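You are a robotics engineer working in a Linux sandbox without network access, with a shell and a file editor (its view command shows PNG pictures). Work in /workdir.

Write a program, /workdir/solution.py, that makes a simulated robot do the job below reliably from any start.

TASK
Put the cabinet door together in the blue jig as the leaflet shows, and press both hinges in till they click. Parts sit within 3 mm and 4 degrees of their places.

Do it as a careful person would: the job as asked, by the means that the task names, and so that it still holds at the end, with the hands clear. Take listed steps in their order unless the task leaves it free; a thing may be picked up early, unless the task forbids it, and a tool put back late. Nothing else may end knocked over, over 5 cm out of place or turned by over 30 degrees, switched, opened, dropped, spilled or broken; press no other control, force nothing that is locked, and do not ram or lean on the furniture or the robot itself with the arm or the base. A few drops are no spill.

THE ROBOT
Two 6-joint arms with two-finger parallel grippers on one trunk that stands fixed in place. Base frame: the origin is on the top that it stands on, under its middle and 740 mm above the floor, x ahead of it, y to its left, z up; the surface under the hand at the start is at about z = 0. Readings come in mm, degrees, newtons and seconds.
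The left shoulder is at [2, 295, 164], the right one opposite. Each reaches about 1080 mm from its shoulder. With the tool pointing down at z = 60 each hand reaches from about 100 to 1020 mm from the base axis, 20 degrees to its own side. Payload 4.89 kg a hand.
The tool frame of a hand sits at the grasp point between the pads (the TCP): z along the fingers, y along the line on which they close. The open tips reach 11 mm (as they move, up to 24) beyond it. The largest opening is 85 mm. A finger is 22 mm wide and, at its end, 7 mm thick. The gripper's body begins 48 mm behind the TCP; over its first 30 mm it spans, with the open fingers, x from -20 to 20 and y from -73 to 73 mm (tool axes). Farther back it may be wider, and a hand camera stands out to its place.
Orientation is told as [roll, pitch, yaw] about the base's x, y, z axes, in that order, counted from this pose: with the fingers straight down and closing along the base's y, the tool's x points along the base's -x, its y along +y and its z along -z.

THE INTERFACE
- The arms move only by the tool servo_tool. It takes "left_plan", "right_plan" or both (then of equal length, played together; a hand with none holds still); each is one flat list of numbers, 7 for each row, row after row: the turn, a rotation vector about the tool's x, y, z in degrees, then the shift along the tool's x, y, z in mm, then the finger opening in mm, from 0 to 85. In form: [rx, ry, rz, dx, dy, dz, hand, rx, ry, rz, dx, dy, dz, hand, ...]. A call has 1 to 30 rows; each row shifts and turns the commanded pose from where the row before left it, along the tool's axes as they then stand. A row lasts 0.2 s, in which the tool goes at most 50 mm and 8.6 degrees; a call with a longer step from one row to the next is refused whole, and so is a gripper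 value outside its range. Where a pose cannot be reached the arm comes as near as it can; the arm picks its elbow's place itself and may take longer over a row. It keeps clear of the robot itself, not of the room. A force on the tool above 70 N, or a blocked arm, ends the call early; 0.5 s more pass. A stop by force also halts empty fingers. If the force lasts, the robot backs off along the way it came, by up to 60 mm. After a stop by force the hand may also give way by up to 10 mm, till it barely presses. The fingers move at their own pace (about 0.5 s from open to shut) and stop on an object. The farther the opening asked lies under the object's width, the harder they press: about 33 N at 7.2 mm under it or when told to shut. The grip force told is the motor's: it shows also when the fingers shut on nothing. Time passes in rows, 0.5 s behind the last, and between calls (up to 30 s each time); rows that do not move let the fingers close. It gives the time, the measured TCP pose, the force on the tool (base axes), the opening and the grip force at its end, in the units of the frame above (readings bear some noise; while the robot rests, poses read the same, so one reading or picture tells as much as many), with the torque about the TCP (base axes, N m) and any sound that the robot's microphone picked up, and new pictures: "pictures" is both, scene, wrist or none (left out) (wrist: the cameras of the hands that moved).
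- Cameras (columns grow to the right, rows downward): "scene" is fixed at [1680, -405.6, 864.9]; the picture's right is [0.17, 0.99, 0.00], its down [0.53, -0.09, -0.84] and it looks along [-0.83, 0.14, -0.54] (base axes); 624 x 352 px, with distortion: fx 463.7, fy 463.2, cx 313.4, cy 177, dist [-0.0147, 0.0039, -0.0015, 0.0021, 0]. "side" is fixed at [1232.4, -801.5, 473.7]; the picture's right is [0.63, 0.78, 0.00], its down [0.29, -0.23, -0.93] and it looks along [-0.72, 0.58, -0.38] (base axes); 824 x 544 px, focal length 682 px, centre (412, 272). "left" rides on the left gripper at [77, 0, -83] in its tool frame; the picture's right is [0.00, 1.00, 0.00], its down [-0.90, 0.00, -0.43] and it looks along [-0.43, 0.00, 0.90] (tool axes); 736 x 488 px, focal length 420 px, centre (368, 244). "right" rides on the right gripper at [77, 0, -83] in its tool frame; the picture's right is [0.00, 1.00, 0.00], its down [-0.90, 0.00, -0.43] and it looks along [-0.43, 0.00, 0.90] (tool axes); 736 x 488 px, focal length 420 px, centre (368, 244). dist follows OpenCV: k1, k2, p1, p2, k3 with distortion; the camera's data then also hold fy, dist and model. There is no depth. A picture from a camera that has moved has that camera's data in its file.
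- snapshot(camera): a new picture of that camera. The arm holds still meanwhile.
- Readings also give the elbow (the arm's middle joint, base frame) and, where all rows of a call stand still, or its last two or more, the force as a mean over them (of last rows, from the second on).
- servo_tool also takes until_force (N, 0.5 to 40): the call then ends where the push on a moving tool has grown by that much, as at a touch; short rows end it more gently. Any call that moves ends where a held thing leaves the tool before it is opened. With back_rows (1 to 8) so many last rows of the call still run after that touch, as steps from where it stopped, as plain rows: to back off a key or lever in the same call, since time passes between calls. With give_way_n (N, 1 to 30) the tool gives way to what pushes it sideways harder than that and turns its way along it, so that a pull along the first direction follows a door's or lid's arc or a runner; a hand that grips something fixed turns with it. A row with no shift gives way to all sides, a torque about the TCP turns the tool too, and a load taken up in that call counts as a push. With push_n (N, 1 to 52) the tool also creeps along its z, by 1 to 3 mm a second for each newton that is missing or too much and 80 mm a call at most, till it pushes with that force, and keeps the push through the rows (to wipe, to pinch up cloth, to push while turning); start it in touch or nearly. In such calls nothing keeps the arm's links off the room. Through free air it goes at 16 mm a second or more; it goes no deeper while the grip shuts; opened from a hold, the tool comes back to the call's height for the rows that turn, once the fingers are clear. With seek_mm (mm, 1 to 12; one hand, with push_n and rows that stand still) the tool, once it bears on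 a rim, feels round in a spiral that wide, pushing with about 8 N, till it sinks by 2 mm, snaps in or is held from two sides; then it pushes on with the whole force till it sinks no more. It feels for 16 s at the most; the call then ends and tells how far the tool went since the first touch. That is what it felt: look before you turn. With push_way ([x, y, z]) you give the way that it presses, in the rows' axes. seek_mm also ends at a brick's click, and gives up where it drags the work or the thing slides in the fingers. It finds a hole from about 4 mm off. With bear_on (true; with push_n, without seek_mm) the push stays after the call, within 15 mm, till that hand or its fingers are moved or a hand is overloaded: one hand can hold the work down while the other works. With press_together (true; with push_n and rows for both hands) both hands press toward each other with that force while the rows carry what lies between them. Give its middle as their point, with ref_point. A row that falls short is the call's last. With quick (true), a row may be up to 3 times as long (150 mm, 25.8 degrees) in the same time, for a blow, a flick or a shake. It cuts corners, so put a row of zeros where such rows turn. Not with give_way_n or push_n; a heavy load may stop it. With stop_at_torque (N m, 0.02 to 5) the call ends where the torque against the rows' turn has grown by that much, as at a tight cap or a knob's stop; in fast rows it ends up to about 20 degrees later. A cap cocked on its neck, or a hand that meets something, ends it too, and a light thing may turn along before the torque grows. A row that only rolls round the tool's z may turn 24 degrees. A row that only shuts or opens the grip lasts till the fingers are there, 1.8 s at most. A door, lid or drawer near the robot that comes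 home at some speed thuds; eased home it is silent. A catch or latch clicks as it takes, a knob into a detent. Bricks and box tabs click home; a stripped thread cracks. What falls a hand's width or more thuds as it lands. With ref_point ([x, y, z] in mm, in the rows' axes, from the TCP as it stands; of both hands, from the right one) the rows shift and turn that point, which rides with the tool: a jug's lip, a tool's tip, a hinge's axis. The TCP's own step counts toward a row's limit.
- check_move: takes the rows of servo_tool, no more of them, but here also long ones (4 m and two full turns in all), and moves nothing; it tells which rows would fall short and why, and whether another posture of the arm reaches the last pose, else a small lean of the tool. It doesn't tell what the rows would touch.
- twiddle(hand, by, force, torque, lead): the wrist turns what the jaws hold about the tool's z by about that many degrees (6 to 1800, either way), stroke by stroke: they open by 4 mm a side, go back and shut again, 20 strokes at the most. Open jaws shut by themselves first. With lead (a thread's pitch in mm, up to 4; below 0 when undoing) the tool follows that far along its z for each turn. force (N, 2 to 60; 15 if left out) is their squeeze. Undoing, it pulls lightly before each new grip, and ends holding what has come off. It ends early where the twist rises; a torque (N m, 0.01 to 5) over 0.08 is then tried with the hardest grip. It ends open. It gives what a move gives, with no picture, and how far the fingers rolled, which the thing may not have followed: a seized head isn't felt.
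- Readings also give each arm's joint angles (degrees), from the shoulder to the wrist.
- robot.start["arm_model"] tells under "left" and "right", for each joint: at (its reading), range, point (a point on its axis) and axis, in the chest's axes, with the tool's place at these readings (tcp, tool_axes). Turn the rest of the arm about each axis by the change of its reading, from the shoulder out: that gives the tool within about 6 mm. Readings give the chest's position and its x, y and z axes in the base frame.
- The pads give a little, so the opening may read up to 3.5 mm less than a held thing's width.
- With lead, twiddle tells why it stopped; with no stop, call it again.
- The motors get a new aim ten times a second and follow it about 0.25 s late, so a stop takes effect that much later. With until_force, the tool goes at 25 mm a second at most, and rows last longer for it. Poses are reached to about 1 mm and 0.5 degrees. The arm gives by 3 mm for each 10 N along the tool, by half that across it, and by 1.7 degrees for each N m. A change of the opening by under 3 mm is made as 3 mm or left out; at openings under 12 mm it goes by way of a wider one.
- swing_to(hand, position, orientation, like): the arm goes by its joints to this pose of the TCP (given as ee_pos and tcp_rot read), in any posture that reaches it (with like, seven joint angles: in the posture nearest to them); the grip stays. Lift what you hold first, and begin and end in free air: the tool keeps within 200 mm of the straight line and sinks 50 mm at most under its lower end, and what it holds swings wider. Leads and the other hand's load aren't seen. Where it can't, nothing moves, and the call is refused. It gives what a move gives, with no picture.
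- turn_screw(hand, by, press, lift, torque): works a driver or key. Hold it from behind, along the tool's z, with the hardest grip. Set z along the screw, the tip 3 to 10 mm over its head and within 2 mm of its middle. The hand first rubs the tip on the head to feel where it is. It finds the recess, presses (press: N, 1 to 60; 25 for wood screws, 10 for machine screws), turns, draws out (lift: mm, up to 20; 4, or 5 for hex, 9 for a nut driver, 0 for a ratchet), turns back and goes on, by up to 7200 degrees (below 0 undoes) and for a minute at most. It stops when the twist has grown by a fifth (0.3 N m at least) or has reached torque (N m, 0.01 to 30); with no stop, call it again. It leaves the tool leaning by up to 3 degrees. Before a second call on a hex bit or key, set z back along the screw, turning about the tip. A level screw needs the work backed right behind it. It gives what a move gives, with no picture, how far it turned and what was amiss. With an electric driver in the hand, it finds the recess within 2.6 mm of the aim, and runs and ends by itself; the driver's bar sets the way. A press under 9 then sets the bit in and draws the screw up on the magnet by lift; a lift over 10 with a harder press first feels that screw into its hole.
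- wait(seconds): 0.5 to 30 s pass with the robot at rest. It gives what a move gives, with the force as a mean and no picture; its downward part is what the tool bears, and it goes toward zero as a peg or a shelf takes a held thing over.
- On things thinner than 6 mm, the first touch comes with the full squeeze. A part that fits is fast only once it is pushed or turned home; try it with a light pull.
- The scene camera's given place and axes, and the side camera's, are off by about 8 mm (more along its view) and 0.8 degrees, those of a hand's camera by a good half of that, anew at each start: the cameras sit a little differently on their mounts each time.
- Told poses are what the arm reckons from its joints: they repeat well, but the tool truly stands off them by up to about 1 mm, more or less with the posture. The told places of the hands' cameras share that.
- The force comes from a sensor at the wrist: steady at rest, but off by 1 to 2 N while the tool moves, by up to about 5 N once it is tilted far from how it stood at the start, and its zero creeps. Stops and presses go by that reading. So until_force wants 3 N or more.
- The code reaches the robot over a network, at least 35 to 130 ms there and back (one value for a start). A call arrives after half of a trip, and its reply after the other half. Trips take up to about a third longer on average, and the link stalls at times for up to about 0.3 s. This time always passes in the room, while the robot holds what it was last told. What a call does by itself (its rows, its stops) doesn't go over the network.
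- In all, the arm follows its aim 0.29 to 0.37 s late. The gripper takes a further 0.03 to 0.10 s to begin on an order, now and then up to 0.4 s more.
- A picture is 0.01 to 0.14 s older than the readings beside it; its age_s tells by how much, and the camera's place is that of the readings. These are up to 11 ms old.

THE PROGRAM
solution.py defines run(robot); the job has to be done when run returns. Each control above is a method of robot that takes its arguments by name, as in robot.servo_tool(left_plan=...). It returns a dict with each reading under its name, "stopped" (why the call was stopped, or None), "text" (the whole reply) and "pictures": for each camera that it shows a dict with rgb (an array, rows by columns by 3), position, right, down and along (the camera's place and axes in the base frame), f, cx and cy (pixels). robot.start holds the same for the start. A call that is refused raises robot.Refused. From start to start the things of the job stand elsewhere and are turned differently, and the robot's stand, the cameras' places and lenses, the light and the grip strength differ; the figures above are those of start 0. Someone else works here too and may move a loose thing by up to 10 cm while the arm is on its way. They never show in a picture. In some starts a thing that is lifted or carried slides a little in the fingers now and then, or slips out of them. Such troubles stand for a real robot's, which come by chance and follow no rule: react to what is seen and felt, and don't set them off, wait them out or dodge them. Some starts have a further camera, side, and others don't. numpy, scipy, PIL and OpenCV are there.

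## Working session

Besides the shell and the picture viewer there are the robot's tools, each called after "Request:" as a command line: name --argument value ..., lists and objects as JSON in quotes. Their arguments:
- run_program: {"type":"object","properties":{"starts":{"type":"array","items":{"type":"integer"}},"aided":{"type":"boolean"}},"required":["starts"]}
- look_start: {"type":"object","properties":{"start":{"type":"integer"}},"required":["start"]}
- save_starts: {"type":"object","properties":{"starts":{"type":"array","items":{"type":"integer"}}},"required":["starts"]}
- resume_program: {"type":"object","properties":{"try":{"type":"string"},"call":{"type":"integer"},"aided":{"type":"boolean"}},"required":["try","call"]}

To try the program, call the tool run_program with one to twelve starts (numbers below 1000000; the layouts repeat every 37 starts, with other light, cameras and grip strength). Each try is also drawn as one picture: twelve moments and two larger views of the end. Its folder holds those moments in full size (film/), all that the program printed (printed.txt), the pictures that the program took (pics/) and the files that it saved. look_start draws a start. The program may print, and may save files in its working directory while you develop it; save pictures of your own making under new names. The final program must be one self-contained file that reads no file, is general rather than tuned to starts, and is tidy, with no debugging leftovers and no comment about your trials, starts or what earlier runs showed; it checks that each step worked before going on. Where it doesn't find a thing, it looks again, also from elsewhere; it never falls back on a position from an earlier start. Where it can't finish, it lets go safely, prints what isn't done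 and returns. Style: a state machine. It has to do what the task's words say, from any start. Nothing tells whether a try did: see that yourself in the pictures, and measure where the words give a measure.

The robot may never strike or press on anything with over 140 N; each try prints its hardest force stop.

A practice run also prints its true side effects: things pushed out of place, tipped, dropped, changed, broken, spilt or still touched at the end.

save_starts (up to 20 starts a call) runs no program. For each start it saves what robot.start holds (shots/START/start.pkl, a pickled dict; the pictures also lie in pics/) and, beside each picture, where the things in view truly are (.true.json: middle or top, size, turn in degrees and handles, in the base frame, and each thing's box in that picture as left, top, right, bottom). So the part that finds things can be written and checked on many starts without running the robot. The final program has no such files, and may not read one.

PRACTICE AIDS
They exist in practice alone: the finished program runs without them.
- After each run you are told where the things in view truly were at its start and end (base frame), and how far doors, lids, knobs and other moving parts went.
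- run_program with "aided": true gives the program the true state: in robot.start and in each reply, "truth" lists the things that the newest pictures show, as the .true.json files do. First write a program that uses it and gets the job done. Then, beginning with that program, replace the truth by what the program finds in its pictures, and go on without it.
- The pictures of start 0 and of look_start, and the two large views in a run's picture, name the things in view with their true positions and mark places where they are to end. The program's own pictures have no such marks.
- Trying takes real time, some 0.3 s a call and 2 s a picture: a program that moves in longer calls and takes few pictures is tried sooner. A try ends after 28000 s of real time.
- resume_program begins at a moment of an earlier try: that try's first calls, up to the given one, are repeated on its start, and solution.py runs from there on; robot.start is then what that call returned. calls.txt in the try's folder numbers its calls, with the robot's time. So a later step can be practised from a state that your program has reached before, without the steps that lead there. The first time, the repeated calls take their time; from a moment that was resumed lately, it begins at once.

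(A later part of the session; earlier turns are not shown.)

```bash
cd /workdir; sed -n 1,420p src/p7_job.py
```

```text
# ---------------------------------------------------------------- the job

class Place:
    """Where a part belongs (kit frame), and how it gets there.

    It goes by two gates (offsets), and from the second one along its way, this much aside,
    through the mouths: each lies so far from home, and is narrow along an axis.
    """

    def __init__(self, kind, T, gates, mouths, way=-Z, aside=(0, 0, 0)):
        self.kind, self.pose, self.gates, self.mouths, self.way = kind, T, np.array(gates, float), mouths, way
        self.hover = aside + way * (self.gates[-1] @ way)
        self.short = 1.5 * (kind == 'hinge')        # a hinge stands proud till it is pressed
        self.part, self.clicked = None, False


ALIKE = {kind: [np.eye(4)] + [turn(axis, 180) for axis in turns] for kind, turns in     # turns that change nothing
         {'plain stile': [Z], 'bored stile': [], 'rail': [X], 'panel': [X, Y, Z], 'hinge': []}.items()}
SETTLED = np.array([1.0] * 3 + [0.6] * 3)       # the slack of a part whose pose is known
MOST_TROUBLES = 12
SLANT = 1.5         # the panel goes into the rails' grooves slanted, one corner after the other
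CORNER_LEAD = 101.5 * np.sin(np.radians(SLANT))
# Views: the hand, its eye, what it looks at, and the picture's downward direction (kit frame).
ANY_WAY = np.zeros(3)
OVERVIEW = [('left', (450, -30, 400), (370, -30, 0), X), ('left', (190, -230, 400), (200, -70, 30), -Y),
            ('left', (30, -300, 350), (0, -100, 30), ANY_WAY),
            ('left', (340, -130, 430), (340, -100, 0), -Y), ('left', (330, 60, 400), (320, 30, 0), -Y),
            ('right', (-40, -70, 470), (-40, -70, 0), -Y), ('right', (-270, -90, 420), (-320, -110, 0), -Y),
            ('right', (-330, -90, 400), (-370, -50, 0), -X), ('right', (60, -40, 470), (30, -20, 0), X - Y)]
DOOR_VIEWS = [('left', (170, -180, 330), (10, 40, 160), -Z), ('right', (-120, -150, 400), (-10, 40, 170), -Z)]


class Job:
    """The state machine: each state does one thing, checks it, and names the next state.

    survey - choose - locate - plan - take - carry - line_up - insert - release - choose, part by part;
    press follows each hinge, and check (with centre) comes last.  A part that can't go in as it lies
    takes a way round by drag, lay_down or hand_over.  Any Trouble leads to recover and a new survey.
    """

    def __init__(self, robot):
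        self.cell = Cell(robot)
        # Both stiles count as plain till the bores are seen.
        self.cell.parts = [Thing(kind) for kind in ['panel'] + 2 * ['plain stile'] + 2 * ['rail'] + 2 * ['hinge']]
        self.worker = self.cell.arms['right']
        self.lower = Place('plain stile', shift(0, DOOR_Y, 52.5), [(0, -24, 128), (0, -3, 106)],
                           [(96, X), (27, Y)], aside=(0, -0.8, 0))
        self.rails = [Place('rail', shift(s * 121.5, DOOR_Y, 134) @ turn(Z, 90 - 90 * s),
                            [(-s * 30, -10, 40), (-s * 1.5, -1.5, 13)], [(8.6, Y)], aside=(s * 0.4, 0, 0))
                      for s in SIDES]
        self.panel = Place('panel', shift(0, DOOR_Y, 133), [(0, -22, 150), (0, 0, 130.5)],
                           [(124.2, X), (115.5, Y), (9.5, Y)])
        self.upper = Place('bored stile', shift(0, DOOR_Y, 215.5), [(0, -26, 36), (0, -1.5, 13)], [(8.6, Y)])
        self.hinges = [Place('hinge', axes(-Y, Z, (s * BORE_X, DOOR_Y - 9.5, 215.5 + BORE_Z)),
                             [(0, -45, 0), (0, -15.5, 0)], [(11.5, X)], Y) for s in SIDES]
        self.leaflet = [[self.lower], self.rails, [self.panel], [self.upper], self.hinges]
        # To be taken anew, a rail can stand midway in the stile's groove, and the panel in its clips.
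        self.clips = Place('panel', PANEL_CLIPS, [(0, 0, 50), (0, 0, 27)], [(22, Y)])
        self.stands = [self.clips] + [Place('rail', shift(0, DOOR_Y, 134) @ turn(Z, yaw), [(0, -10, 40), (0, 0, 13)],
                                            [(8.6, Y)]) for yaw in (0, 180)]
        self.part = self.target = self.place = None     # the part at hand, its place, and where it goes now
        self.grip = self.then = self.origin = None      # how it is held, the state after its carrying, where it lay
        self.alike, self.trail = np.eye(4), []          # which way round it goes in, and the tool poses on its way
        self.plans, self.setbacks, self.in_doubt = collections.Counter(), 0, True

    def run(self):
        state, troubles = self.survey, 0
        for _ in range(400):
            note('STATE', state.__name__, self.cell.readings['time_s'], CALLS[0]), dump(self, state.__name__)  #D
            try:
                state = state()
            except Trouble as trouble:
                print(f'{state.__name__}: {trouble}')
                state, troubles = self.recover, troubles + 1
            if state is None or troubles > MOST_TROUBLES:
                break
        self.finish()

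    def again(self, state, reason):
        """Names a state to go back to, but only a few times in a row."""
        self.setbacks += 1
        note('again', reason)  #D
        if self.setbacks > 4:
            raise Trouble(reason)
        return state

    # ---- what is known

    @property
    def watcher(self):
        return self.worker.mate

    @property
    def places(self):
        return sum(self.leaflet, [])

    @property
    def fitted(self):
        return [place.part for place in self.places if place.part]

    @property
    def lost(self):
        """The parts that are not found; while the panel is loose, a hinge may well lie hidden under it."""
        return [p for p in self.cell.parts if p.pose is None and (p.kind != 'hinge' or self.panel.part)]

    def loose(self, kind=None):
        return [p for p in self.cell.things(self.fitted)[1:] if kind in (None, p.kind)]

    def goal(self, place):
        """The pose for a place, taking in how the parts stand that it joins."""
        kit = self.cell.kit.pose
        if place in self.hinges and self.upper.part:
            return self.upper.part.pose @ inv(self.upper.pose) @ place.pose
        if place.kind == 'rail' and self.lower.part:
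            stile = inv(kit) @ self.lower.part.pose
            aside = stile[1, 3] + stile[1, 0] / stile[0, 0] * place.pose[0, 3] - DOOR_Y
            return kit @ shift(0, aside, 0) @ place.pose
        if place in (self.panel, self.upper) and all(rail.part for rail in self.rails):
            left, right = (moved(inv(kit) @ rail.part.pose, np.array([[-19, 0, 57.0]]))[0] for rail in self.rails)
            middle, yaw = (left + right) / 2, np.degrees(np.arctan2(*(right - left)[1::-1]))
            return kit @ shift(middle[0] * (place is self.panel), middle[1], place.pose[2, 3]) @ turn(Z, yaw)
        return kit @ place.pose

    def goals(self, place):
        gates = place.gates @ self.cell.kit.pose[:3, :3].T
        return [(self.goal(place) @ alike, gates) for alike in ALIKE[place.kind]]

    def nearest_alike(self, part, place):
        return min(ALIKE[part.kind], key=lambda alike: gap(self.goal(place) @ alike, part.pose)[1])

    def sits(self, part, place, within=2.3):
        """Whether the part is in this place, by default with a margin to what the task allows."""
        T = self.goal(place) if place in self.hinges else self.cell.kit.pose @ place.pose
        distance, angle = gap(T @ self.nearest_alike(part, place), part.pose)
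        return distance < within + 2 * place.short and angle < 1.3 * within + 2 * place.short

    @property
    def home(self):
        """The held part's pose where it is going."""
        return self.goal(self.place) @ self.alike

    @property
    def front(self):
        """The held part's corners that go in first, in its own frame."""
        corners = self.part.shape.corners
        depth = moved(inv(self.cell.kit.pose) @ self.home, corners) @ self.place.way
        return corners[depth > depth.max() - 3]

    @property
    def offset(self):
        """How far the held part's front is from home (kit frame)."""
        return (moved(self.part.pose, self.front) - moved(self.home, self.front)).mean(0) @ self.cell.kit.pose[:3, :3]

    def tool_at(self, offset, slant=0):
        """The tool's pose that puts the held part at this offset from home, slanted about its front."""
        pivot = pose(self.cell.kit.pose[:3, :3], moved(self.home, self.front).mean(0))
        return pivot @ shift(offset) @ turn(Y, slant) @ inv(pivot) @ self.home @ inv(self.worker.grasp)

    def off(self):  #D
        step = to_step(inv(self.home) @ self.part.pose)[3:]  #D
        return np.r_[self.offset, step @ (inv(self.cell.kit.pose) @ self.home)[:3, :3].T]  #D
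  #D
    @property
    def top_offset(self):
        """How far the bored stile stands along the jig from its place."""
        return (inv(self.cell.kit.pose) @ self.upper.part.pose)[0, 3]

    def move_top(self, change):
        """Notes that the bored stile has moved, and the hinges with it."""
        for place in (self.upper, *self.hinges):
            if place.part:
                place.part.pose = change @ place.part.pose

    def lying_in(self, poses, shape, depth, but):
        """A loose part that a shape at one of these poses would enter by more than this depth."""
        points = moved(np.array(poses), shape.skin)
        return next((p for p in self.loose() if p is not but and p.solids.distance(points).min() < -depth), None)

    def lying_on(self, part):
        return self.lying_in([shift(0, 0, h) @ part.pose for h in (8, 16, 28)], part.shape, 3, part)

    def in_the_way(self, place):
        """A loose part that keeps the part at hand from a place."""
        T, gates = self.goals(place)[0]
        way = [shift(gate) @ T for gate in [*gates, gates[-1] / 2, np.zeros(3)]]
        return self.lying_in(way, self.part.shape, -2, self.part)

    def free_stands(self):
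        """Where the part at hand could be stood, other than where it stands."""
        return [stand for stand in self.stands if stand.kind == self.part.kind
                and gap(self.part.pose, self.goal(stand))[0] > 10 and not self.in_the_way(stand)]

    # ---- looking

    def look_round(self, wishes):
        views = []
        for hand, *where in wishes:
            self.cell.park(self.cell.arms[hand].mate)
            views.append(self.cell.look_from(self.cell.arms[hand], *map(np.array, where)))
        return [view for view in views if view]

    def further_views(self):
        """Views from new places: all over the board if a part is missing, or else at the stiles' faces."""
        if not self.lost:
            stiles = [inv(self.cell.kit.pose) @ stile.pose for stile in self.loose('plain stile')]
            sights = [(T[:3, 3], s * 170 * T[:3, 1] * (1, 1, 0)) for T in stiles for s in SIDES]
        else:
            sights = [((x, RNG.uniform(-150, 150), 0), RNG.normal(0, 70, 3) * (1, 1, 0))
                      for x in np.linspace(450, -450, 6)]
        return [(HANDS[int(at[0] < 0)], at + aside + 340 * Z, at, ANY_WAY) for at, aside in sights]

    def is_there(self, part, views):
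        """Whether new pictures show the part where it is thought to be, or can't show it."""
        cell, seen = self.cell, Thing(part.kind, part.pose, 2.5 * SETTLED)
        others = cell.things([part])
        align(views, [seen], [10, 8, 6, 4, 3, 3], hiding=others, wobble=len(views) == 1)
        clues = [Clues(view, cell.kit, others[1:], part.middle) for view in views]
        credible = is_credible(seen, clues, others, 3)
        part.support = seen.support
        note('there', part.kind, seen.support, seen.seen, seen.cover, to_step(inv(part.pose) @ seen.pose))  #D
        if not credible: shot(cell, views[:3], 'there', seen)  #D
        return credible or seen.seen < 60

    def fit_door(self, views, held=()):
        """Fits the jig and the parts in it to new pictures."""
        cell = self.cell
        for part in self.fitted:
            part.slack = SETTLED * ([0.05, 1, 1, 1, 1, 1] if part is self.lower.part else 1)
        if self.upper.part:
            stile = self.upper.part
            slid = likeliest(stile, stile.pose @ shift(np.outer(range(-9, 10, 3), X)), views, cell.things([stile]))
            self.move_top(slid @ inv(stile.pose))
        things = [cell.kit, *self.fitted, *held]
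        align(views, things, [5, 4, 4, 3, 3, 2, 2], hiding=cell.things(things)[1:], wobble=True)

    def review_door(self, views):
        """Strikes off the parts that have left their places, from the top down to the first that bears."""
        self.fit_door(views)
        for step in self.leaflet[::-1]:
            for place in step:
                if place.part and not (self.sits(place.part, place) and self.is_there(place.part, views)):
                    place.part, place.clicked = None, False
            if any(place.part for place in step):
                return

    def find_parts(self, views):
        """Finds the loose parts, first where they were and then anywhere; gives those that aren't found."""
        cell = self.cell
        for finder in (refit, search):
            for part in cell.parts:
                if part not in self.fitted and (part.pose is None) == (finder is search):
                    found = finder(part if finder is refit else part.kind, views, cell.kit, cell.things([part])[1:])
                    part.pose = found.pose if found else None
        missing = [f'a {part.kind}' for part in self.lost]
        if not missing and len(self.loose('plain stile')) == 2 and not self.find_bores(views):
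            return ['the bores']
        return missing

    def find_bores(self, views):
        """Settles which stile is the bored one and how it lies; tells whether the pictures show that."""
        cell, guesses = self.cell, []
        for stile, axis in itertools.product(self.loose('plain stile'), (X, Y)):
            plain = judged('plain stile', stile.pose, views, cell.things([stile]))
            bored = judged('bored stile', stile.pose @ turn(axis, 180), views, cell.things([stile]))
            guesses.append((bored.evidence - plain.evidence, stile, bored))
        note('bores', np.array([g[0] for g in guesses]))  #D
        (second, *_), (gain, stile, bored) = sorted(guesses, key=lambda guess: guess[0])[-2:]
        if gain > second + 20:
            cell.parts[cell.parts.index(stile)] = bored
        return gain > second + 20

    def measure(self, count, focus=None, ahead=()):
        """Measures the held part against the jig and the parts in it, from the hand and from aside.

        ahead are the tool poses that the watching arm has to leave free.
        """
        cell, arm, part = self.cell, self.worker, self.part
        part.slack = np.array([6, 6, 6, 2, 2, 2.0])
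        part.slack[self.grip.axis::3] = 1.5, 5
        others, expected = cell.things([part]), Thing(part.kind, part.pose)
        own, views = cell.view(arm.hand), [] if self.watcher.is_parked else [cell.view(self.watcher.hand)]

        shifts = shift(np.vstack([np.zeros(3)] + [d * np.delete(np.eye(3), self.grip.axis, 0) for d in (-4, -2, 2, 4)]))
        for count in (count, 1, 2):
            with arm.supposed(arm.tool, *ahead):
                views += cell.look_at(self.watcher, part, count, focus, 0.1, views)
            self.fit_door([own, *views], [part])
            if judged(part.kind, part.pose, views, others).support < 0.8:
                note('weak')  #D
                slid = slid_poses(expected, arm.tool, [own, *views], cell.kit, others[1:])
                part.pose = likeliest(part, [part.pose, *slid], [own, *views], others)
            before = part.pose  #D
            part.pose = likeliest(part, part.pose @ shifts, [own, *views], others)
            note('jitter', to_step(inv(before) @ part.pose))  #D
            self.fit_door([own, *views], [part])
            best = judged(part.kind, part.pose, views, others)
            note('measured', to_step(inv(expected.pose) @ part.pose), 'sup', best.support, int(best.seen), 'kit', cell.kit.support, np.array([p.support for p in self.fitted]), np.array([int(p.seen) for p in self.fitted]))  #D
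            shot(cell, [own, *views], 'measure', part)  #D
            if best.support > 0.62 and best.seen > 30:
                break
        else:
            raise Trouble(f'the {part.kind} is not made out in the hand')
        arm.grasp = inv(arm.tool) @ part.pose
        if any(other.seen > 120 and other.support < 0.4 for other in self.fitted if other.kind != 'hinge'):
            raise Trouble('a part of the door has left its place')

    # ---- leading a held part

    def thread(self):
        """Lowers the plain stile past the stops' chamfers, stepping away from each touch:
        a push on its end would turn it in the fingers."""
        arm, along = self.worker, self.cell.kit.pose[:3, 0]
        arm.nudge(shift(0, 0, 98.5 - self.offset[2]))
        arm.tare()
        for _ in range(40):
            force = arm.felt[0] @ along
            note('thread', self.off(), arm.felt[0] @ self.cell.kit.pose[:3, :3], arm.felt[1] @ self.cell.kit.pose[:3, :3])  #D
            if abs(force) > 1.1:
                arm.nudge(shift(along * np.sign(force) * 0.7))
            elif self.offset[2] > 86:
                arm.nudge(shift(0, 0, -1))
            else:
                return

    def lead(self, stop, slanted=False):
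        """Leads the held part along its way till it bears this far from home, or is a little past that.

        It yields to what guides it; where it lands on a rim, it backs off and tries beside.
        A slanted part stops at the lightest touch, and the torque tells which corner that is.
        Tells whether the part got there.
        """
        arm, place, R = self.worker, self.place, self.cell.kit.pose[:3, :3]
        depths, searches = np.array([depth for depth, _ in place.mouths]), {}
        way, left, aside, push, jams = R @ place.way, -self.offset @ place.way, np.zeros(3), 0, 0
        for _ in range(250):
            free = min(left - depth - 4 for depth in (*depths, stop) if left > depth - 8)
            if free > 5 and push < 2.5:
                arm.feel(shift(way * min(free, 25) + aside) @ arm.aim)
            else:
                arm.nudge(shift(way * (1 if slanted or left < stop + 2 else 1.5) + aside))
            force, torque = arm.felt
            left, push = -self.offset @ place.way, -force @ way
            twist = (torque + SENSOR * np.cross(arm.tool[:3, 2], force)) @ R[:, 1]
            note('lead', self.off(), force @ R, torque @ R, twist)  #D
            if left < stop - 1.5 or (left < stop + 2 and push > 2.5):
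                return True
            if slanted:
                blocked = push > 2.5 or abs(twist) > 0.12
            else:
                blocked = push > 6 or (abs(torque @ arm.tool[:3, 1]) > 0.27 and place is not self.lower)
                aside = force + way * push
                aside = np.clip((aside - np.clip(aside, -0.8, 0.8)) / 5, -0.6, 0.6)
            if blocked or arm.stopped:
                arm.nudge(shift(aside - 2.5 * way))
                corner = slanted * np.sign(twist + torque @ R[:, 1])
                misses = abs(left + corner * CORNER_LEAD - depths)
                mouth = misses.argmin()
                search = searches.setdefault((mouth, corner), self.hops(place.mouths[mouth][1]))
                jams += misses[mouth] > 4
                if jams > 3 or (misses[mouth] <= 4 and not next(search, False)):
                    return False
        return False

    def hops(self, axis):
        """Shifts the held part to ever new places along an axis, as long as nothing is in the way."""
        arm, direction = self.worker, self.cell.kit.pose[:3, :3] @ axis
        tried = [self.offset @ axis]
        for hop in np.diff([0, 0.5, -0.5, 1, -1, 1.5, -1.5, 2, -2, 2.5, -2.5]):
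            arm.nudge(shift(direction * hop))
            if abs(arm.felt[0] @ direction) > 6:
                return
            if abs(np.subtract(tried, self.offset @ axis)).min() > 0.4:
                tried.append(self.offset @ axis)
                note('hop', axis, np.array(tried))  #D
                yield True

    def retrace(self):
        """Takes the held part back the way it came, or leaves it where it sticks."""
        while self.trail:
            if not self.worker.feel(self.trail.pop(), 15, 4):
                self.trail = []
                self.worker.let_go()
                raise Trouble(f'the {self.part.kind} sticks')
            if not self.trail:
                self.worker.settle(self.worker.aim)

    def swap(self):
        """Lets the hands change roles over a part that is being handed over."""
        self.worker, self.grip = self.watcher, self.grip.onward.but(onward=self.grip)

    # ---- states

    def survey(self):
        """Finds the kit, fits the cameras' seats to it, and finds all parts."""
        cell, kit = self.cell, self.cell.kit
        is_first = not self.part
        if kit.pose is None:
            pictures = cell.robot.start['pictures']
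            kit.pose = spot_kit([cell.view(camera, pictures[camera]) for camera in pictures if camera != 'side'])
        cell.unknown = Solids.around([box((-520, 520), (-220, 170), (-500, 150)),
                                      box((-200, 200), (0, 140), (-500, 250 if is_first else 300))]).at(kit.pose)
        views = self.look_round(sorted(OVERVIEW + DOOR_VIEWS * bool(self.fitted), key=lambda wish: wish[0]))
        if len(views) < 3:
            raise Trouble('the arms do not get over the board')
        if is_first:
            kit.pose = spot_kit(views)
        mounts = cell.mounts if is_first else None
        kit.slack = np.array([30, 30, 2, 0.1, 0.1, 3])
        align(views, [kit], np.repeat([16, 12, 8, 6, 5, 3, 2], 3), mounts, self.fitted, wobble=True)
        kit.slack = None
        note('kit', to_step(kit.pose), kit.support, [to_step(m) for m in cell.mounts.values()])  #D
        if kit.support < 0.5:
            raise Trouble('the board with the jig is not found')
        self.review_door(views)
        missing = self.find_parts(views)
        for _ in range(2):
            if missing:
                note('missing', missing)  #D
```

```bash
cd /workdir; sed -n 420,780p src/p7_job.py
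```

```text
                note('missing', missing)  #D
                views += self.look_round(self.further_views())
                self.fit_door(views)
                missing = self.find_parts(views)
        shot(cell, views, 'survey')  #D
        if missing:
            raise Trouble(f'not found: {", ".join(missing)}')
        for part in cell.parts:
            part.slack = SETTLED
        align(views, cell.things(), [3, 3, 3, 2, 2], mounts, wobble=True)
        for place in self.places:
            for part in self.loose(place.kind):
                if not place.part and self.sits(part, place):
                    place.part, part.pose = part, part.pose @ self.nearest_alike(part, place)
        cell.unknown, self.in_doubt = None, False
        [tell(cell, p) for p in cell.things()[1:]]  #D
        return self.choose

    def choose(self):
        """Picks the next place by the leaflet and the part for it, or a part that has to make way first."""
        cell = self.cell
        self.worker, self.setbacks = cell.arms['right'], 0
        cell.park(self.watcher)
        if self.in_doubt or self.lost:
            return self.survey
        if any(place.part and not place.clicked for place in self.hinges):
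            return self.press
        places = next(filter(None, ([place for place in step if not place.part] for step in self.leaflet)), None)
        if not places:
            return self.check
        parts = self.loose(places[0].kind)
        merits = np.zeros((len(parts), len(places)))
        if len(parts) > 1:
            for i, part in enumerate(parts):
                taking = takeable(cell, self.worker, part, GRIPS[part.kind])
                for k, place in enumerate(places):
                    merits[i, k] = best_merit(placeable(cell, self.worker, part, taking, self.goals(place)))
            merits = merits * 1.1 + merits[::-1, ::-1] - [[50 * bool(self.lying_on(part))] for part in parts]
        i, k = np.unravel_index(merits.argmax(), merits.shape)
        self.part, self.target = parts[i], places[k]
        hindrance = self.lying_on(self.part) or self.in_the_way(self.target)
        if hindrance:
            self.part, self.target = self.lying_on(hindrance) or hindrance, None
        note('choose', self.part.kind, merits.ravel(), self.target and self.target.pose[:3, 3])  #D
        return self.locate

    def locate(self):
        """Looks closely at the part from two sides."""
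        cell, part = self.cell, self.part
        views, known = cell.look_at(self.worker, part, 2), cell.things([part])[1:]
        found = views and refit(part, views, cell.kit, known)
        shot(cell, views, 'locate', found or part)  #D
        if found:
            part.pose = found.pose
            tell(cell, found)  #D
            return self.plan
        found = views and search(part.kind, views[-1:], cell.kit, known, part.middle)
        if not found:
            raise Trouble(f'the {part.kind} is not where it was')
        part.pose = found.pose
        tell(cell, found)  #D
        return self.again(self.locate, f'the {part.kind} is not made out')

    def plan(self):
        """Finds a grip that brings the part to its place, or else to where it can be taken for that."""
        cell, part = self.cell, self.part
        self.plans[part] += 1
        whim = 0.25 * max(self.plans[part] - 2, 0)      # so that a grip that fails isn't picked for ever
        choice = [grips.but(merits=RNG.normal(grips.merits, whim)) for grips in GRIPS[part.kind] + scooping(part)]
        if self.pick(choice) or (part.kind != 'panel' and self.pick(leaning(cell, part, choice))):
            self.origin = part.pose
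            cell.park(self.watcher)
            return self.take
        neighbour = self.target and self.lying_in([part.pose], part.shape, -35, part)
        if not neighbour or self.plans[part] % 2:
            return self.drag
        self.part, self.target = neighbour, None
        return self.locate

    def drag(self):
        """Draws a part for which there is no grip to a better place."""
        cell, part = self.cell, self.part
        for arm in (self.worker, self.watcher):
            with arm.alone():
                found = dragging(cell, arm, part)
            if found:
                break
        else:
            raise Trouble(f'no grip is found for the {part.kind}')
        (tool, pull), self.worker = found, arm
        note('drag', arm.hand, to_step(inv(cell.kit.pose) @ tool), pull @ cell.kit.pose[:3, :3])  #D
        cell.park(self.watcher)
        arm.grip(0)
        arm.travel(tool @ shift(0, 0, -BACKING[-1]))
        if arm.feel(tool, 5, 3) and not arm.feel(shift(0, 0, -10) @ tool, 4, 1):
            note('touch', to_step(inv(tool) @ arm.tool), arm.felt[0])  #D
            arm.slide(shift(pull) @ arm.aim, 3, push_n=6, push_way=(-arm.aim[2, :3]).tolist())
            note('dragged', arm.stopped, (arm.tool[:3, 3] - tool[:3, 3]) @ cell.kit.pose[:3, :3], arm.felt[0])  #D
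            part.pose = shift(pull) @ part.pose
        arm.aim = arm.tool
        arm.feel(shift(0, 0, 60) @ arm.aim, 10, 5)
        arm.grip(60)
        return self.again(self.locate, f'the {part.kind} does not come into the open')

    def pick(self, choice):
        """Settles on the best thing to do with one of these grips, and on the hand; tells whether there is any."""
        cell, part, takings = self.cell, self.part, {}
        for self.place, self.then, able, goals in self.options():
            for arm in (self.worker, self.watcher):
                with arm.alone():
                    if arm not in takings:
                        takings[arm] = takeable(cell, arm, part, choice)
                    suited = able(cell, arm, part, takings[arm], goals) if takings[arm] else []
                    self.grip = first_feasible(cell, arm, part, suited)
                if self.grip:
                    grip = self.grip  #D
                    note('plan', arm.hand, self.then.__name__, grip.merits, grip.openings, grip.tools[:3, 3], grip.tools[:3, 2], grip.tools[:3, 0], to_step(inv(cell.kit.pose) @ grip.goal[0]), to_step(grip.lean)[3:])  #D
                    self.worker = arm
                    return True
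        return False

    def options(self):
        """What can be done with the part, the best first: its next place, the state after its
        carrying, the function that picks the grips for that, and the goals that this is given."""
        part = self.part
        goals = self.goals(self.target) if self.target else []
        places = [self.target, *self.free_stands()] if self.target else self.free_stands() * (part.kind == 'panel')
        for place in places[::-1] if scooping(part) else places:
            yield place, self.line_up, placeable, self.goals(place)
        yield None, self.lay_down, layable, goals
        yield self.target, self.hand_over, passable, goals

    def take(self):
        """Grips the part, if it is still there, and lifts it clear."""
        cell, arm, part, grip = self.cell, self.worker, self.part, self.grip
        tool, lifted = grip.way(part)
        arm.grip(grip.openings)
        arm.travel(tool @ shift(0, 0, -BACKING[-1]))
        shows_poorly = grip.sink or self.watcher.held       # edge on, or half hidden in the other hand
        if not (self.is_there(part, [cell.view(arm.hand)]) or (shows_poorly and part.support > 0.4)):
            return self.retake(f'the {part.kind} has moved')
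        if not arm.feel(tool, 8, 3) or not (self.is_there(part, [cell.view(arm.hand)]) or part.support > 0.4):
            note('not arrived', arm.stopped, to_step(inv(tool) @ arm.tool))  #D
            arm.slide(tool @ shift(0, 0, -BACKING[-1]))
            return self.retake(f'the fingers do not get round the {part.kind}')
        arm.settle(tool)
        arm.grip(0)
        note('gripped', arm.opening, arm.reading('ft_force'), to_step(inv(tool) @ arm.tool))  #D
        if grip.sink: cell.view(arm.hand)  #D
        if not -4 < arm.opening - grip.width < 2 + grip.sink / 4:
            arm.grip(max(grip.openings, arm.opening + 6))
            arm.withdraw()
            return self.retake(f'the fingers do not close on the {part.kind}')
        arm.held, arm.grasp = part, inv(arm.tool) @ part.pose @ grip.lean
        arm.width = min(arm.opening, grip.width + 1)
        if self.watcher.held:
            self.watcher.let_go()
            cell.park(self.watcher)
        elif not arm.feel(lifted @ inv(tool) @ arm.aim, 20, 4):
            arm.slide(tool, 3)
            arm.let_go()
            raise Trouble(f'the {part.kind} does not come free')
        if grip.sink: cell.view(arm.hand), note('scooped', arm.opening)  #D
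        return self.carry

    def retake(self, reason):
        """The state with which a failed taking begins again."""
        if not self.watcher.held:
            return self.again(self.locate, reason)
        self.swap()
        return self.again(self.hand_over, reason)

    def carry(self):
        """Carries the part to the first gate of its goal."""
        T, gates = self.grip.goal
        self.worker.travel(shift(gates[0]) @ T @ inv(self.worker.grasp))
        self.setbacks = 0
        return self.then

    def hand_over(self):
        """The watching hand takes the part from the working one, and goes on with it."""
        self.measure(2)
        self.worker.settle(self.grip.goal[0] @ inv(self.worker.grasp))
        self.swap()
        self.then = self.line_up
        return self.take

    def lay_down(self):
        """Lowers the part till it touches the board, and lets go."""
        arm = self.worker
        arm.feel(shift(0, 0, -LIFT - 8) @ arm.aim, 4, 3)
        note('laid', to_step(inv(self.grip.goal[0]) @ self.part.pose), arm.stopped)  #D
        arm.let_go()
        self.part.pose = self.grip.goal[0]
        return self.choose

    def line_up(self):
        """Takes the part through the gates, and measures it at each."""
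        cell, arm, part, place = self.cell, self.worker, self.part, self.place
        self.alike = self.nearest_alike(part, place)
        for offsets in (place.gates, [place.hover]):
            stations = [self.tool_at(offset) for offset in (*place.gates, np.zeros(3))]
            self.measure(1, self.front, [*stations[1:], stations[-1] @ shift(0, 0, -BACKING[-1])])
            with arm.alone():
                stations = [self.tool_at(offset)[None] for offset in (*place.gates, np.zeros(3))]
                if room(cell.space(arm, None, [part], NO_LOAD), stations, -1.5, 0)[0] < -1.5:
                    raise Trouble(f'the {part.kind} has slid too far in the fingers')
            if not self.trail:
                arm.tare()
            for offset in offsets:
                if not arm.feel(self.tool_at(offset), 5, 3):
                    self.retrace()
                    return self.again(self.line_up, f'the {part.kind} meets something on its way')
                self.trail.append(arm.aim)
            note('gate', self.off())  #D
        return self.insert

    def insert(self):
        """Leads the part home by feel."""
        arm, place, R = self.worker, self.place, self.cell.kit.pose[:3, :3]
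        slant = SLANT * (place is self.panel)
        narrow = X if place in (self.lower, *self.hinges) else Y
        arm.steer(self.tool_at(place.hover, slant), moved(arm.grasp, self.front).mean(0), R @ narrow)
        note('steered', self.off())  #D
        self.trail.append(arm.aim)
        if place is self.lower:
            self.thread()
        is_in = not slant or self.lead(108.5, True)
        if slant and is_in:
            self.trail.append(arm.aim)
            arm.nudge(self.tool_at(self.offset) @ inv(self.tool_at(self.offset, slant)))
        if not (is_in and self.lead(place.short)):
            self.retrace()
            return self.again(self.line_up, f'the {self.part.kind} does not go home')
        self.trail = []
        return self.release

    def release(self):
        """Lets go of the part, and looks whether it stays."""
        cell, part, place = self.cell, self.part, self.place
        unguided = ~np.any([place.way, *(axis for _, axis in place.mouths)], 0)
        part.pose = shift(cell.kit.pose[:3, :3] @ (unguided * self.offset - place.short * place.way)) @ self.goal(place)
        part.slack, place.part = SETTLED, part if place is self.target else None
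        self.alike = np.eye(4)  #D
        self.worker.let_go()
        views = [cell.view(hand) for hand in HANDS]
        self.fit_door(views, [] if place.part else [part])
        note('released', self.off(), part.support)  #D
        shot(self.cell, views, 'released', self.part)  #D
        if not (self.sits(part, place) and (part.support > 0.5 or self.is_there(part, views))):
            raise Trouble(f'the {part.kind} has not stayed in its place')
        cell.park(self.watcher)
        return self.choose if place.part or self.in_doubt or not self.target else self.locate

    def press(self):
        """Squeezes a hinge's wing and the stile between the fingers till the hinge clicks."""
        cell, arm = self.cell, self.worker
        place = next(place for place in self.hinges if place.part and not place.clicked)
        tools = pliers(cell, arm, place.part, self.goal(place))
        if not len(tools):
            raise Trouble('the fingers do not get at the hinge')
        tool = tools[self.setbacks % len(tools)]
        arm.grip(PLIERS_OPENING)
        arm.travel(tool @ shift(0, 0, -BACKING[-1]))
        if arm.feel(tool, 6, 3):
            arm.tare()
            for opening in (24, 20, 0, 0):
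                arm.grip(opening)
                arm.nudge(shift(tool[:3, 1] * (arm.felt[0] @ tool[:3, 1]) / 8))
                note('squeeze', arm.opening, arm.reading('gripper_force'), arm.felt[0], cell.clicks)  #D
            place.clicked = cell.clicks > sum(hinge.clicked for hinge in self.hinges)
            arm.grip(PLIERS_OPENING)
        arm.withdraw()
        if not place.clicked:
            return self.again(self.press, 'the hinge does not click')
        place.part.pose = self.goal(place)
        return self.choose

    def check(self):
        """Looks at the finished door."""
        views = self.look_round(DOOR_VIEWS)
        self.review_door(views)
        shot(self.cell, views, 'check')  #D
        [tell(self.cell, p) for p in self.cell.parts]  #D
        if not all(place.part for place in self.places):
            raise Trouble('the door is not as it should be')
        if abs(self.top_offset) > 1.5:
            return self.again(self.centre, 'the bored stile stands off the middle')
        return None

    def centre(self):
        """Slides the bored stile along the tenons to the middle of the door."""
        cell, arm, stile = self.cell, self.worker, self.upper.part
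        cell.park(self.watcher)
        grips = ranked(takeable(cell, arm, stile, GRIPS[stile.kind][:1]))
        if not grips:
            raise Trouble('the fingers do not get at the bored stile')
        tool, change = stile.pose @ grips[0].tools, shift(-self.top_offset * cell.kit.pose[:3, 0])
        arm.grip(grips[0].openings)
        arm.travel(tool @ shift(0, 0, -BACKING[-1]))
        if arm.feel(tool, 8, 3):
            arm.settle(tool)
            arm.grip(0)
            arm.nudge(change)
            note('centred', self.top_offset, arm.felt[0])  #D
            self.move_top(change)
        arm.let_go()
        return self.check

    def recover(self):
        """After a step that went wrong: frees the hands, so that everything can be looked at anew."""
        cell, self.in_doubt = self.cell, True
        if self.watcher.held:
            self.swap()
        for arm in (self.watcher, self.worker):
            if not arm.held and (arm.asked == 0 or cell.space(arm).clearance(arm.joints)[0] < 15):
                arm.grip(arm.opening + 14)
                arm.withdraw()
        with contextlib.suppress(Trouble):
            cell.park(self.watcher)
        if not self.worker.held:
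            self.trail = []
            return self.survey
        self.retrace()
        return self.set_aside

    def set_aside(self):
        """Finds a way to be rid of the held part: to put it down, to hand it over, or to put it back."""
        cell, arm, part = self.cell, self.worker, self.part
        held = [Grips(self.grip.axis, arm.width, inv(arm.grasp)[None], np.zeros(1), np.zeros(1))]
        options = [(self.clips, self.line_up, placeable, self.goals(self.clips))] * (self.clips in self.free_stands())
        options += [(None, self.lay_down, layable, []),
                    (self.target, self.hand_over, passable, self.goals(self.target) if self.target else []),
                    (None, self.lay_down, placeable, [(self.origin, [LIFT * Z])])]
        for self.place, self.then, able, goals in options:
            for self.grip in ranked(able(cell, arm, part, held, goals))[:10]:
                T, gates = self.grip.goal
                if cell.space(arm).route(arm.tool, shift(gates[0]) @ T @ self.grip.tools) is not None:
                    return self.carry
        raise Trouble(f'no place is found to put the {part.kind} down')

    def finish(self):
        """Lets go safely, takes the hands clear, and tells what is not done."""
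        for arm in self.cell.arms.values():
            with contextlib.suppress(Trouble):
                if arm.held:
                    arm.feel(shift(0, 0, -arm.tool[2, 3]) @ arm.aim, 4, 4)
                    arm.let_go()
            with contextlib.suppress(Trouble):
                self.cell.park(arm)
        for place in self.places:
            if not (place.part and self.sits(place.part, place, 3)):
                print(f'Not done: a {place.kind} is not in its place.')
            elif place in self.hinges and not place.clicked:
                print('Not done: a hinge has not clicked.')


def run(robot):
    Job(robot).run()
```

```bash
cd /workdir; cat src/p5_arm.py
```

```text
# ---------------------------------------------------------------- moving

STIFFNESS = 6.6         # N for each mm that the tool gives sideways
SENSOR = 0.135          # m from the wrist's force sensor to the TCP
BEHIND_WRIST = 26       # so many of an arm's balls can get into its own camera's view


class Trouble(Exception):
    """A step did not work."""


class Arm:
    """One arm with its gripper and camera."""

    def __init__(self, cell, hand):
        self.cell, self.hand = cell, hand
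        self.linkage = Linkage(hand, cell.robot.start)
        self.aim = self.tool            # the commanded pose
        self.asked = 85.0               # the commanded opening
        self.held = self.grasp = self.width = None      # the part, its pose in the tool's frame, the opening
        self.stopped, self.claims, self.rest = None, (), np.zeros((2, 3))

    def reading(self, name):
        return np.array(self.cell.readings[f'{self.hand}_{name}'], float)

    @property
    def tool(self):
        turned = Rotation.from_euler('xyz', self.reading('tcp_rot'), degrees=True)
        return pose(turned.as_matrix(), self.reading('ee_pos')) @ DOWN

    @property
    def opening(self):
        return float(np.clip(self.reading('opening'), 0, 85))

    @property
    def felt(self):
        """The force and the torque on the tool beyond those at the last taring."""
        return np.array([self.reading('ft_force'), self.reading('ft_torque')]) - self.rest

    @property
    def joints(self):
        return np.delete(self.reading('joint angles'), 2)

    @property
    def is_parked(self):
        return gap(self.tool, PARKED[self.hand])[0] < 10

    @property
    def mate(self):
        return self.cell.arms[HANDS[self.hand == 'left']]

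    def balls(self, T=None):
        """Balls that fill the arm as it stands, or with its tool at this pose."""
        q, T = (self.joints, self.tool) if T is None else (self.linkage.joints(T), T)
        hand = gripper_balls(self.opening)
        links = np.zeros((0, 4)) if np.isnan(q).any() else self.linkage.balls(q)[0]
        return np.vstack([links, np.c_[moved(T, hand[:, :3]), hand[:, 3]]])

    @contextlib.contextmanager
    def supposed(self, *tools):
        """Lets the other arm plan as if this one stood at these tool poses."""
        before, self.claims = self.claims, tools
        try:
            yield
        finally:
            self.claims = before

    def alone(self):
        """Lets this arm plan as if the other one were parked."""
        return self.mate.supposed(PARKED[self.mate.hand])

    def play(self, poses, **options):
        """One call that leads the commanded pose through these poses, a row for each."""
        chain = np.concatenate([self.aim[None], poses])
        steps = to_step(inv(chain[:-1]) @ chain[1:])
        rows = np.c_[steps[:, 3:], steps[:, :3], np.full(len(steps), self.asked)]
        reply = self.cell.call('servo_tool', **{f'{self.hand}_plan': rows.ravel().tolist()}, **options)
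        self.stopped = reply['stopped'] or next((key for key in reply if 'out of reach' in key or 'leant' in key), None)
        self.aim = self.tool if self.stopped else poses[-1]
        if self.stopped and "row's line" in self.stopped:
            line = np.concatenate([between(a, b, np.linspace(0, 1, 21)) for a, b in zip(chain, chain[1:])])
            self.aim = line[np.add(*gap(line, self.tool)).argmin()]
        if self.held:
            self.held.pose = self.tool @ self.grasp
            if self.opening < self.width - 4:
                part, self.width = self.held, self.opening
                if self.opening < 2.5 or 'left the tool' in str(self.stopped):
                    self.held = part.pose = None
                raise Trouble(f'the {part.kind} slipped in the {self.hand} hand')
        return not self.stopped

    def follow(self, way, pace, turn_pace, **options):
        """Goes through closely spaced poses, easing in and out; the paces are per row."""
        way = np.concatenate([self.aim[None], way])
        distance, angle = gap(way[:-1], way[1:])
        done = np.r_[0, np.cumsum(np.maximum(distance / pace, angle / turn_pace) + 1e-6)]
        legs = int(np.ceil(done[-1] / 25))
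        length = done[-1] / legs
        count = int(np.ceil(length)) + (4 if pace > 5 else 0)
        speeds = np.minimum(np.minimum(np.arange(1, count + 1), np.arange(count, 0, -1)), 4 if pace > 5 else 1)
        for leg in range(legs):
            marks = np.interp((leg + np.cumsum(speeds) / speeds.sum()) * length, done, np.arange(len(way)))
            before = np.minimum(marks.astype(int), len(way) - 2)
            poses = np.stack([between(way[i], way[i + 1], m - i) for i, m in zip(before, marks)])
            if not self.play(poses, **options):
                return False
        return True

    def slide(self, T, pace=10.0, **options):
        """Goes straight to a pose; tells whether it got there unstopped."""
        return self.follow(between(self.aim, T, np.linspace(0, 1, 9)[1:]), pace, min(pace / 2, 6), **options)

    def feel(self, T, force=6.0, pace=2.0):
        """Goes slowly to a pose, stopping at a touch; tells whether it got there."""
        return self.slide(T, pace, until_force=force)

    def nudge(self, change):
        """Moves the commanded pose a short way, by a change in the base frame, and rests to read the force."""
        T = change @ self.aim
        rows = 1 + int(gap(self.aim, T)[0] / 3)
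        self.play(between(self.aim, T, np.minimum(np.arange(1, rows + 4) / rows, 1)))

    def tare(self):
        self.play(np.stack([self.aim] * 5))
        self.rest = self.rest + self.felt

    def steer(self, T, point, axis):
        """Brings a point of the tool's frame to where a pose puts it, above all along one axis.

        The arm moves in small jumps, so this takes some tries.  It doesn't fight a touch.
        """
        tries = []
        for _ in range(6):
            off = moved(self.tool, point[None])[0] - moved(T, point[None])[0] - self.felt[0] / STIFFNESS
            tilt = gap(self.tool, T)[1] / 0.45
            tries.append((max(abs(off @ axis) / 0.3, np.linalg.norm(off) / 1.1, tilt), self.aim))
            if tries[-1][0] < 1:
                return
            self.nudge(T @ inv(self.tool) if tilt > 1 and len(tries) < 3 else shift(-off))
        self.nudge(min(tries, key=lambda one: one[0])[1] @ inv(self.aim))

    def settle(self, T, within=0.9):
        """In free air: takes up what the measured pose is off by."""
        for _ in range(2):
            distance, angle = gap(self.tool, T)
            if distance < within and angle < 0.35:
                return
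            self.aim = self.tool
            self.slide(T)

    def grip(self, opening):
        self.asked = float(np.clip(opening, 0, 85))
        self.play(np.stack([self.aim] * 4))

    def let_go(self):
        self.held = None
        self.grip(self.opening + 14)
        self.withdraw()

    def withdraw(self):
        """Backs the hand out along the fingers, as far as the links keep clear."""
        way = np.array(backed(self.aim))
        gaps = self.cell.space(self).gaps(self.linkage.joints(way, -2 * JOINT_SPARE))[:, :Space.LINKS].min(1)
        if gaps.min() < 0: note('withdraw', gaps)  #D
        self.feel(way[np.logical_and.accumulate(gaps > min(gaps[0] - 3, -2))][-1], 10, 5)

    def travel(self, T, legs=None):
        """Goes to a pose by a free way."""
        legs = legs or self.cell.space(self).route(self.tool, T, 12)
        if not legs:
            raise Trouble(f'no free way for the {self.hand} arm')
        amiss = shift(T[:3, 3] - self.linkage.tool(legs[-1])[-1, :3, 3])
        for leg in legs:
            if not self.follow(amiss @ self.linkage.tool(leg[1:]), *((28, 6) if self.held else (42, 7.5))):
                raise Trouble(f'the {self.hand} arm did not get through: {self.stopped}')
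        self.settle(T, 1.5)


class Cell:
    """The robot and what it knows of the things around it."""

    def __init__(self, robot):
        self.robot, self.readings = robot, robot.start
        self.arms = {hand: Arm(self, hand) for hand in HANDS}
        self.mounts = {hand: np.eye(4) for hand in HANDS}
        self.kit = Thing('kit')
        self.parts = []
        self.unknown = None             # the space of things that are not found yet
        self.clicks = 0

    def call(self, control, **arguments):
        try:
            self.readings = getattr(self.robot, control)(**arguments)
        except self.robot.Refused as refusal:
            raise Trouble(f'{control} was refused: {refusal}')
        self.clicks += any(sound in str(self.readings.get('heard')) for sound in ('snap', 'click'))
        return self.readings

    def things(self, without=()):
        return [self.kit] + [p for p in self.parts if p.pose is not None and p not in without]

    def space(self, arm, opening=None, without=(), load=None):
        """The room for an arm, with what it holds or with the given points as its load."""
        fixed = (TABLE + LEAFLET_SPACE).at(self.kit.pose)
        if self.unknown:
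            fixed = fixed + self.unknown
        if load is None:
            load, without = moved(arm.grasp, arm.held.shape.feelers) if arm.held else NO_LOAD, (arm.held, *without)
        solids = solids_of(self.things(without), fixed)
        neighbour = np.vstack([arm.mate.balls(T) for T in arm.mate.claims or [None]])
        return Space(arm.linkage, solids, neighbour, arm.opening if opening is None else opening, load, self.kit.pose)

    def blockers(self, camera):
        """The camera's own fingers, in its frame, and balls for the rest of the robot."""
        balls = np.vstack([arm.balls() for arm in self.arms.values() if arm.hand != camera])
        if camera not in HANDS:
            return None, balls
        arm = self.arms[camera]
        fingers = Solids.around(gripper_clouds(arm.opening)).at(inv(CAMERA @ self.mounts[camera]))
        return fingers, np.vstack([balls, arm.balls()[:BEHIND_WRIST]])

    def view(self, camera, picture=None):
        picture = picture or self.robot.snapshot(camera=camera)['pictures'][camera]
        return View(picture, camera, self.mounts.get(camera, np.eye(4)), *self.blockers(camera))

    def first_view(self, arm, tools):
        """A picture from the first of these tool poses that the arm gets to; None if there is none."""
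        space = self.space(arm)
        for T in tools[:6]:
            legs = space.route(arm.tool, T)
            if legs:
                arm.travel(T, legs)
                return self.view(arm.hand)
        return None

    def look_from(self, arm, eye, target, down):
        """A picture from the free pose nearest to the wished one (kit frame)."""
        spread = np.linspace(0.01, 1, 400)[:, None]
        eyes = np.add(eye, RNG.normal(size=(400, 3)) * spread * 70)
        downs = down + RNG.normal(size=(400, 3)) * spread * 0.5
        along = unit(target - eyes)
        tools = self.kit.pose @ axes(along, np.cross(downs, along), eyes) @ inv(CAMERA)
        return self.first_view(arm, tools[self.space(arm).clearance(arm.linkage.joints(tools, JOINT_SPARE)) > 20])

    def look_at(self, arm, thing, count, focus=None, steepest=0.6, earlier=()):
        """Pictures of a thing, each from where it adds most to what the ones before tell about its pose."""
        views = []
        for _ in range(count):
            view = self.first_view(arm, self.viewpoints(arm, thing, [*earlier, *views], focus, steepest))
            views += [view] if view else []
        return views

    def viewpoints(self, arm, thing, earlier, focus, steepest):
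        points = thing.shape.corners if focus is None else focus
        away = unit(RNG.normal(size=(5000, 3)))
        away = away[away[:, 2] > steepest]
        targets = RNG.dirichlet(np.full(len(points), 1.5 / len(points)), len(away)) @ moved(thing.pose, points)
        eyes = targets + away * (205 + RNG.exponential(60, (len(away), 1)))
        cameras = axes(-away, RNG.normal(size=away.shape), eyes) @ turn(X, -9)
        tools = cameras @ inv(CAMERA)
        q = arm.linkage.joints(tools, JOINT_SPARE)
        effort = abs(q - arm.joints) @ [1, 1, 1, 0.5, 0.5, 0.4]
        some = np.argsort(effort)[:900]
        some = some[self.space(arm, 85).clearance(q[some]) > 22]
        some = RNG.permutation(some[:400])[:150]

        solids, like = solids_of(self.things()), self.robot.start['pictures'][arm.hand]
        known = np.diag(FREE ** -2) + sum(view.knowledge(thing, solids) for view in earlier)
        levers = np.concatenate([np.broadcast_to(np.eye(3), (len(points), 3, 3)),
                                 np.radians(np.cross(points[:, None], np.eye(3)))], 2).reshape(-1, 6)
        fingers, balls = self.blockers(arm.hand)
        lens, size, costs = (like['f'], like['cx'], like['cy']), like['rgb'].shape[1::-1], []
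        for i in some:
            sight = Sight(cameras[i], lens, size, fingers, balls[:-BEHIND_WRIST])
            doubt = np.linalg.inv(known + sight.knowledge(thing, solids))
            costs.append(np.log(((levers @ doubt) * levers).sum()) + effort[i] / 700)
        return tools[some[np.argsort(costs)]]

    def park(self, arm):
        """Takes an arm out of the other one's way."""
        if not arm.is_parked:
            arm.travel(PARKED[arm.hand])
```

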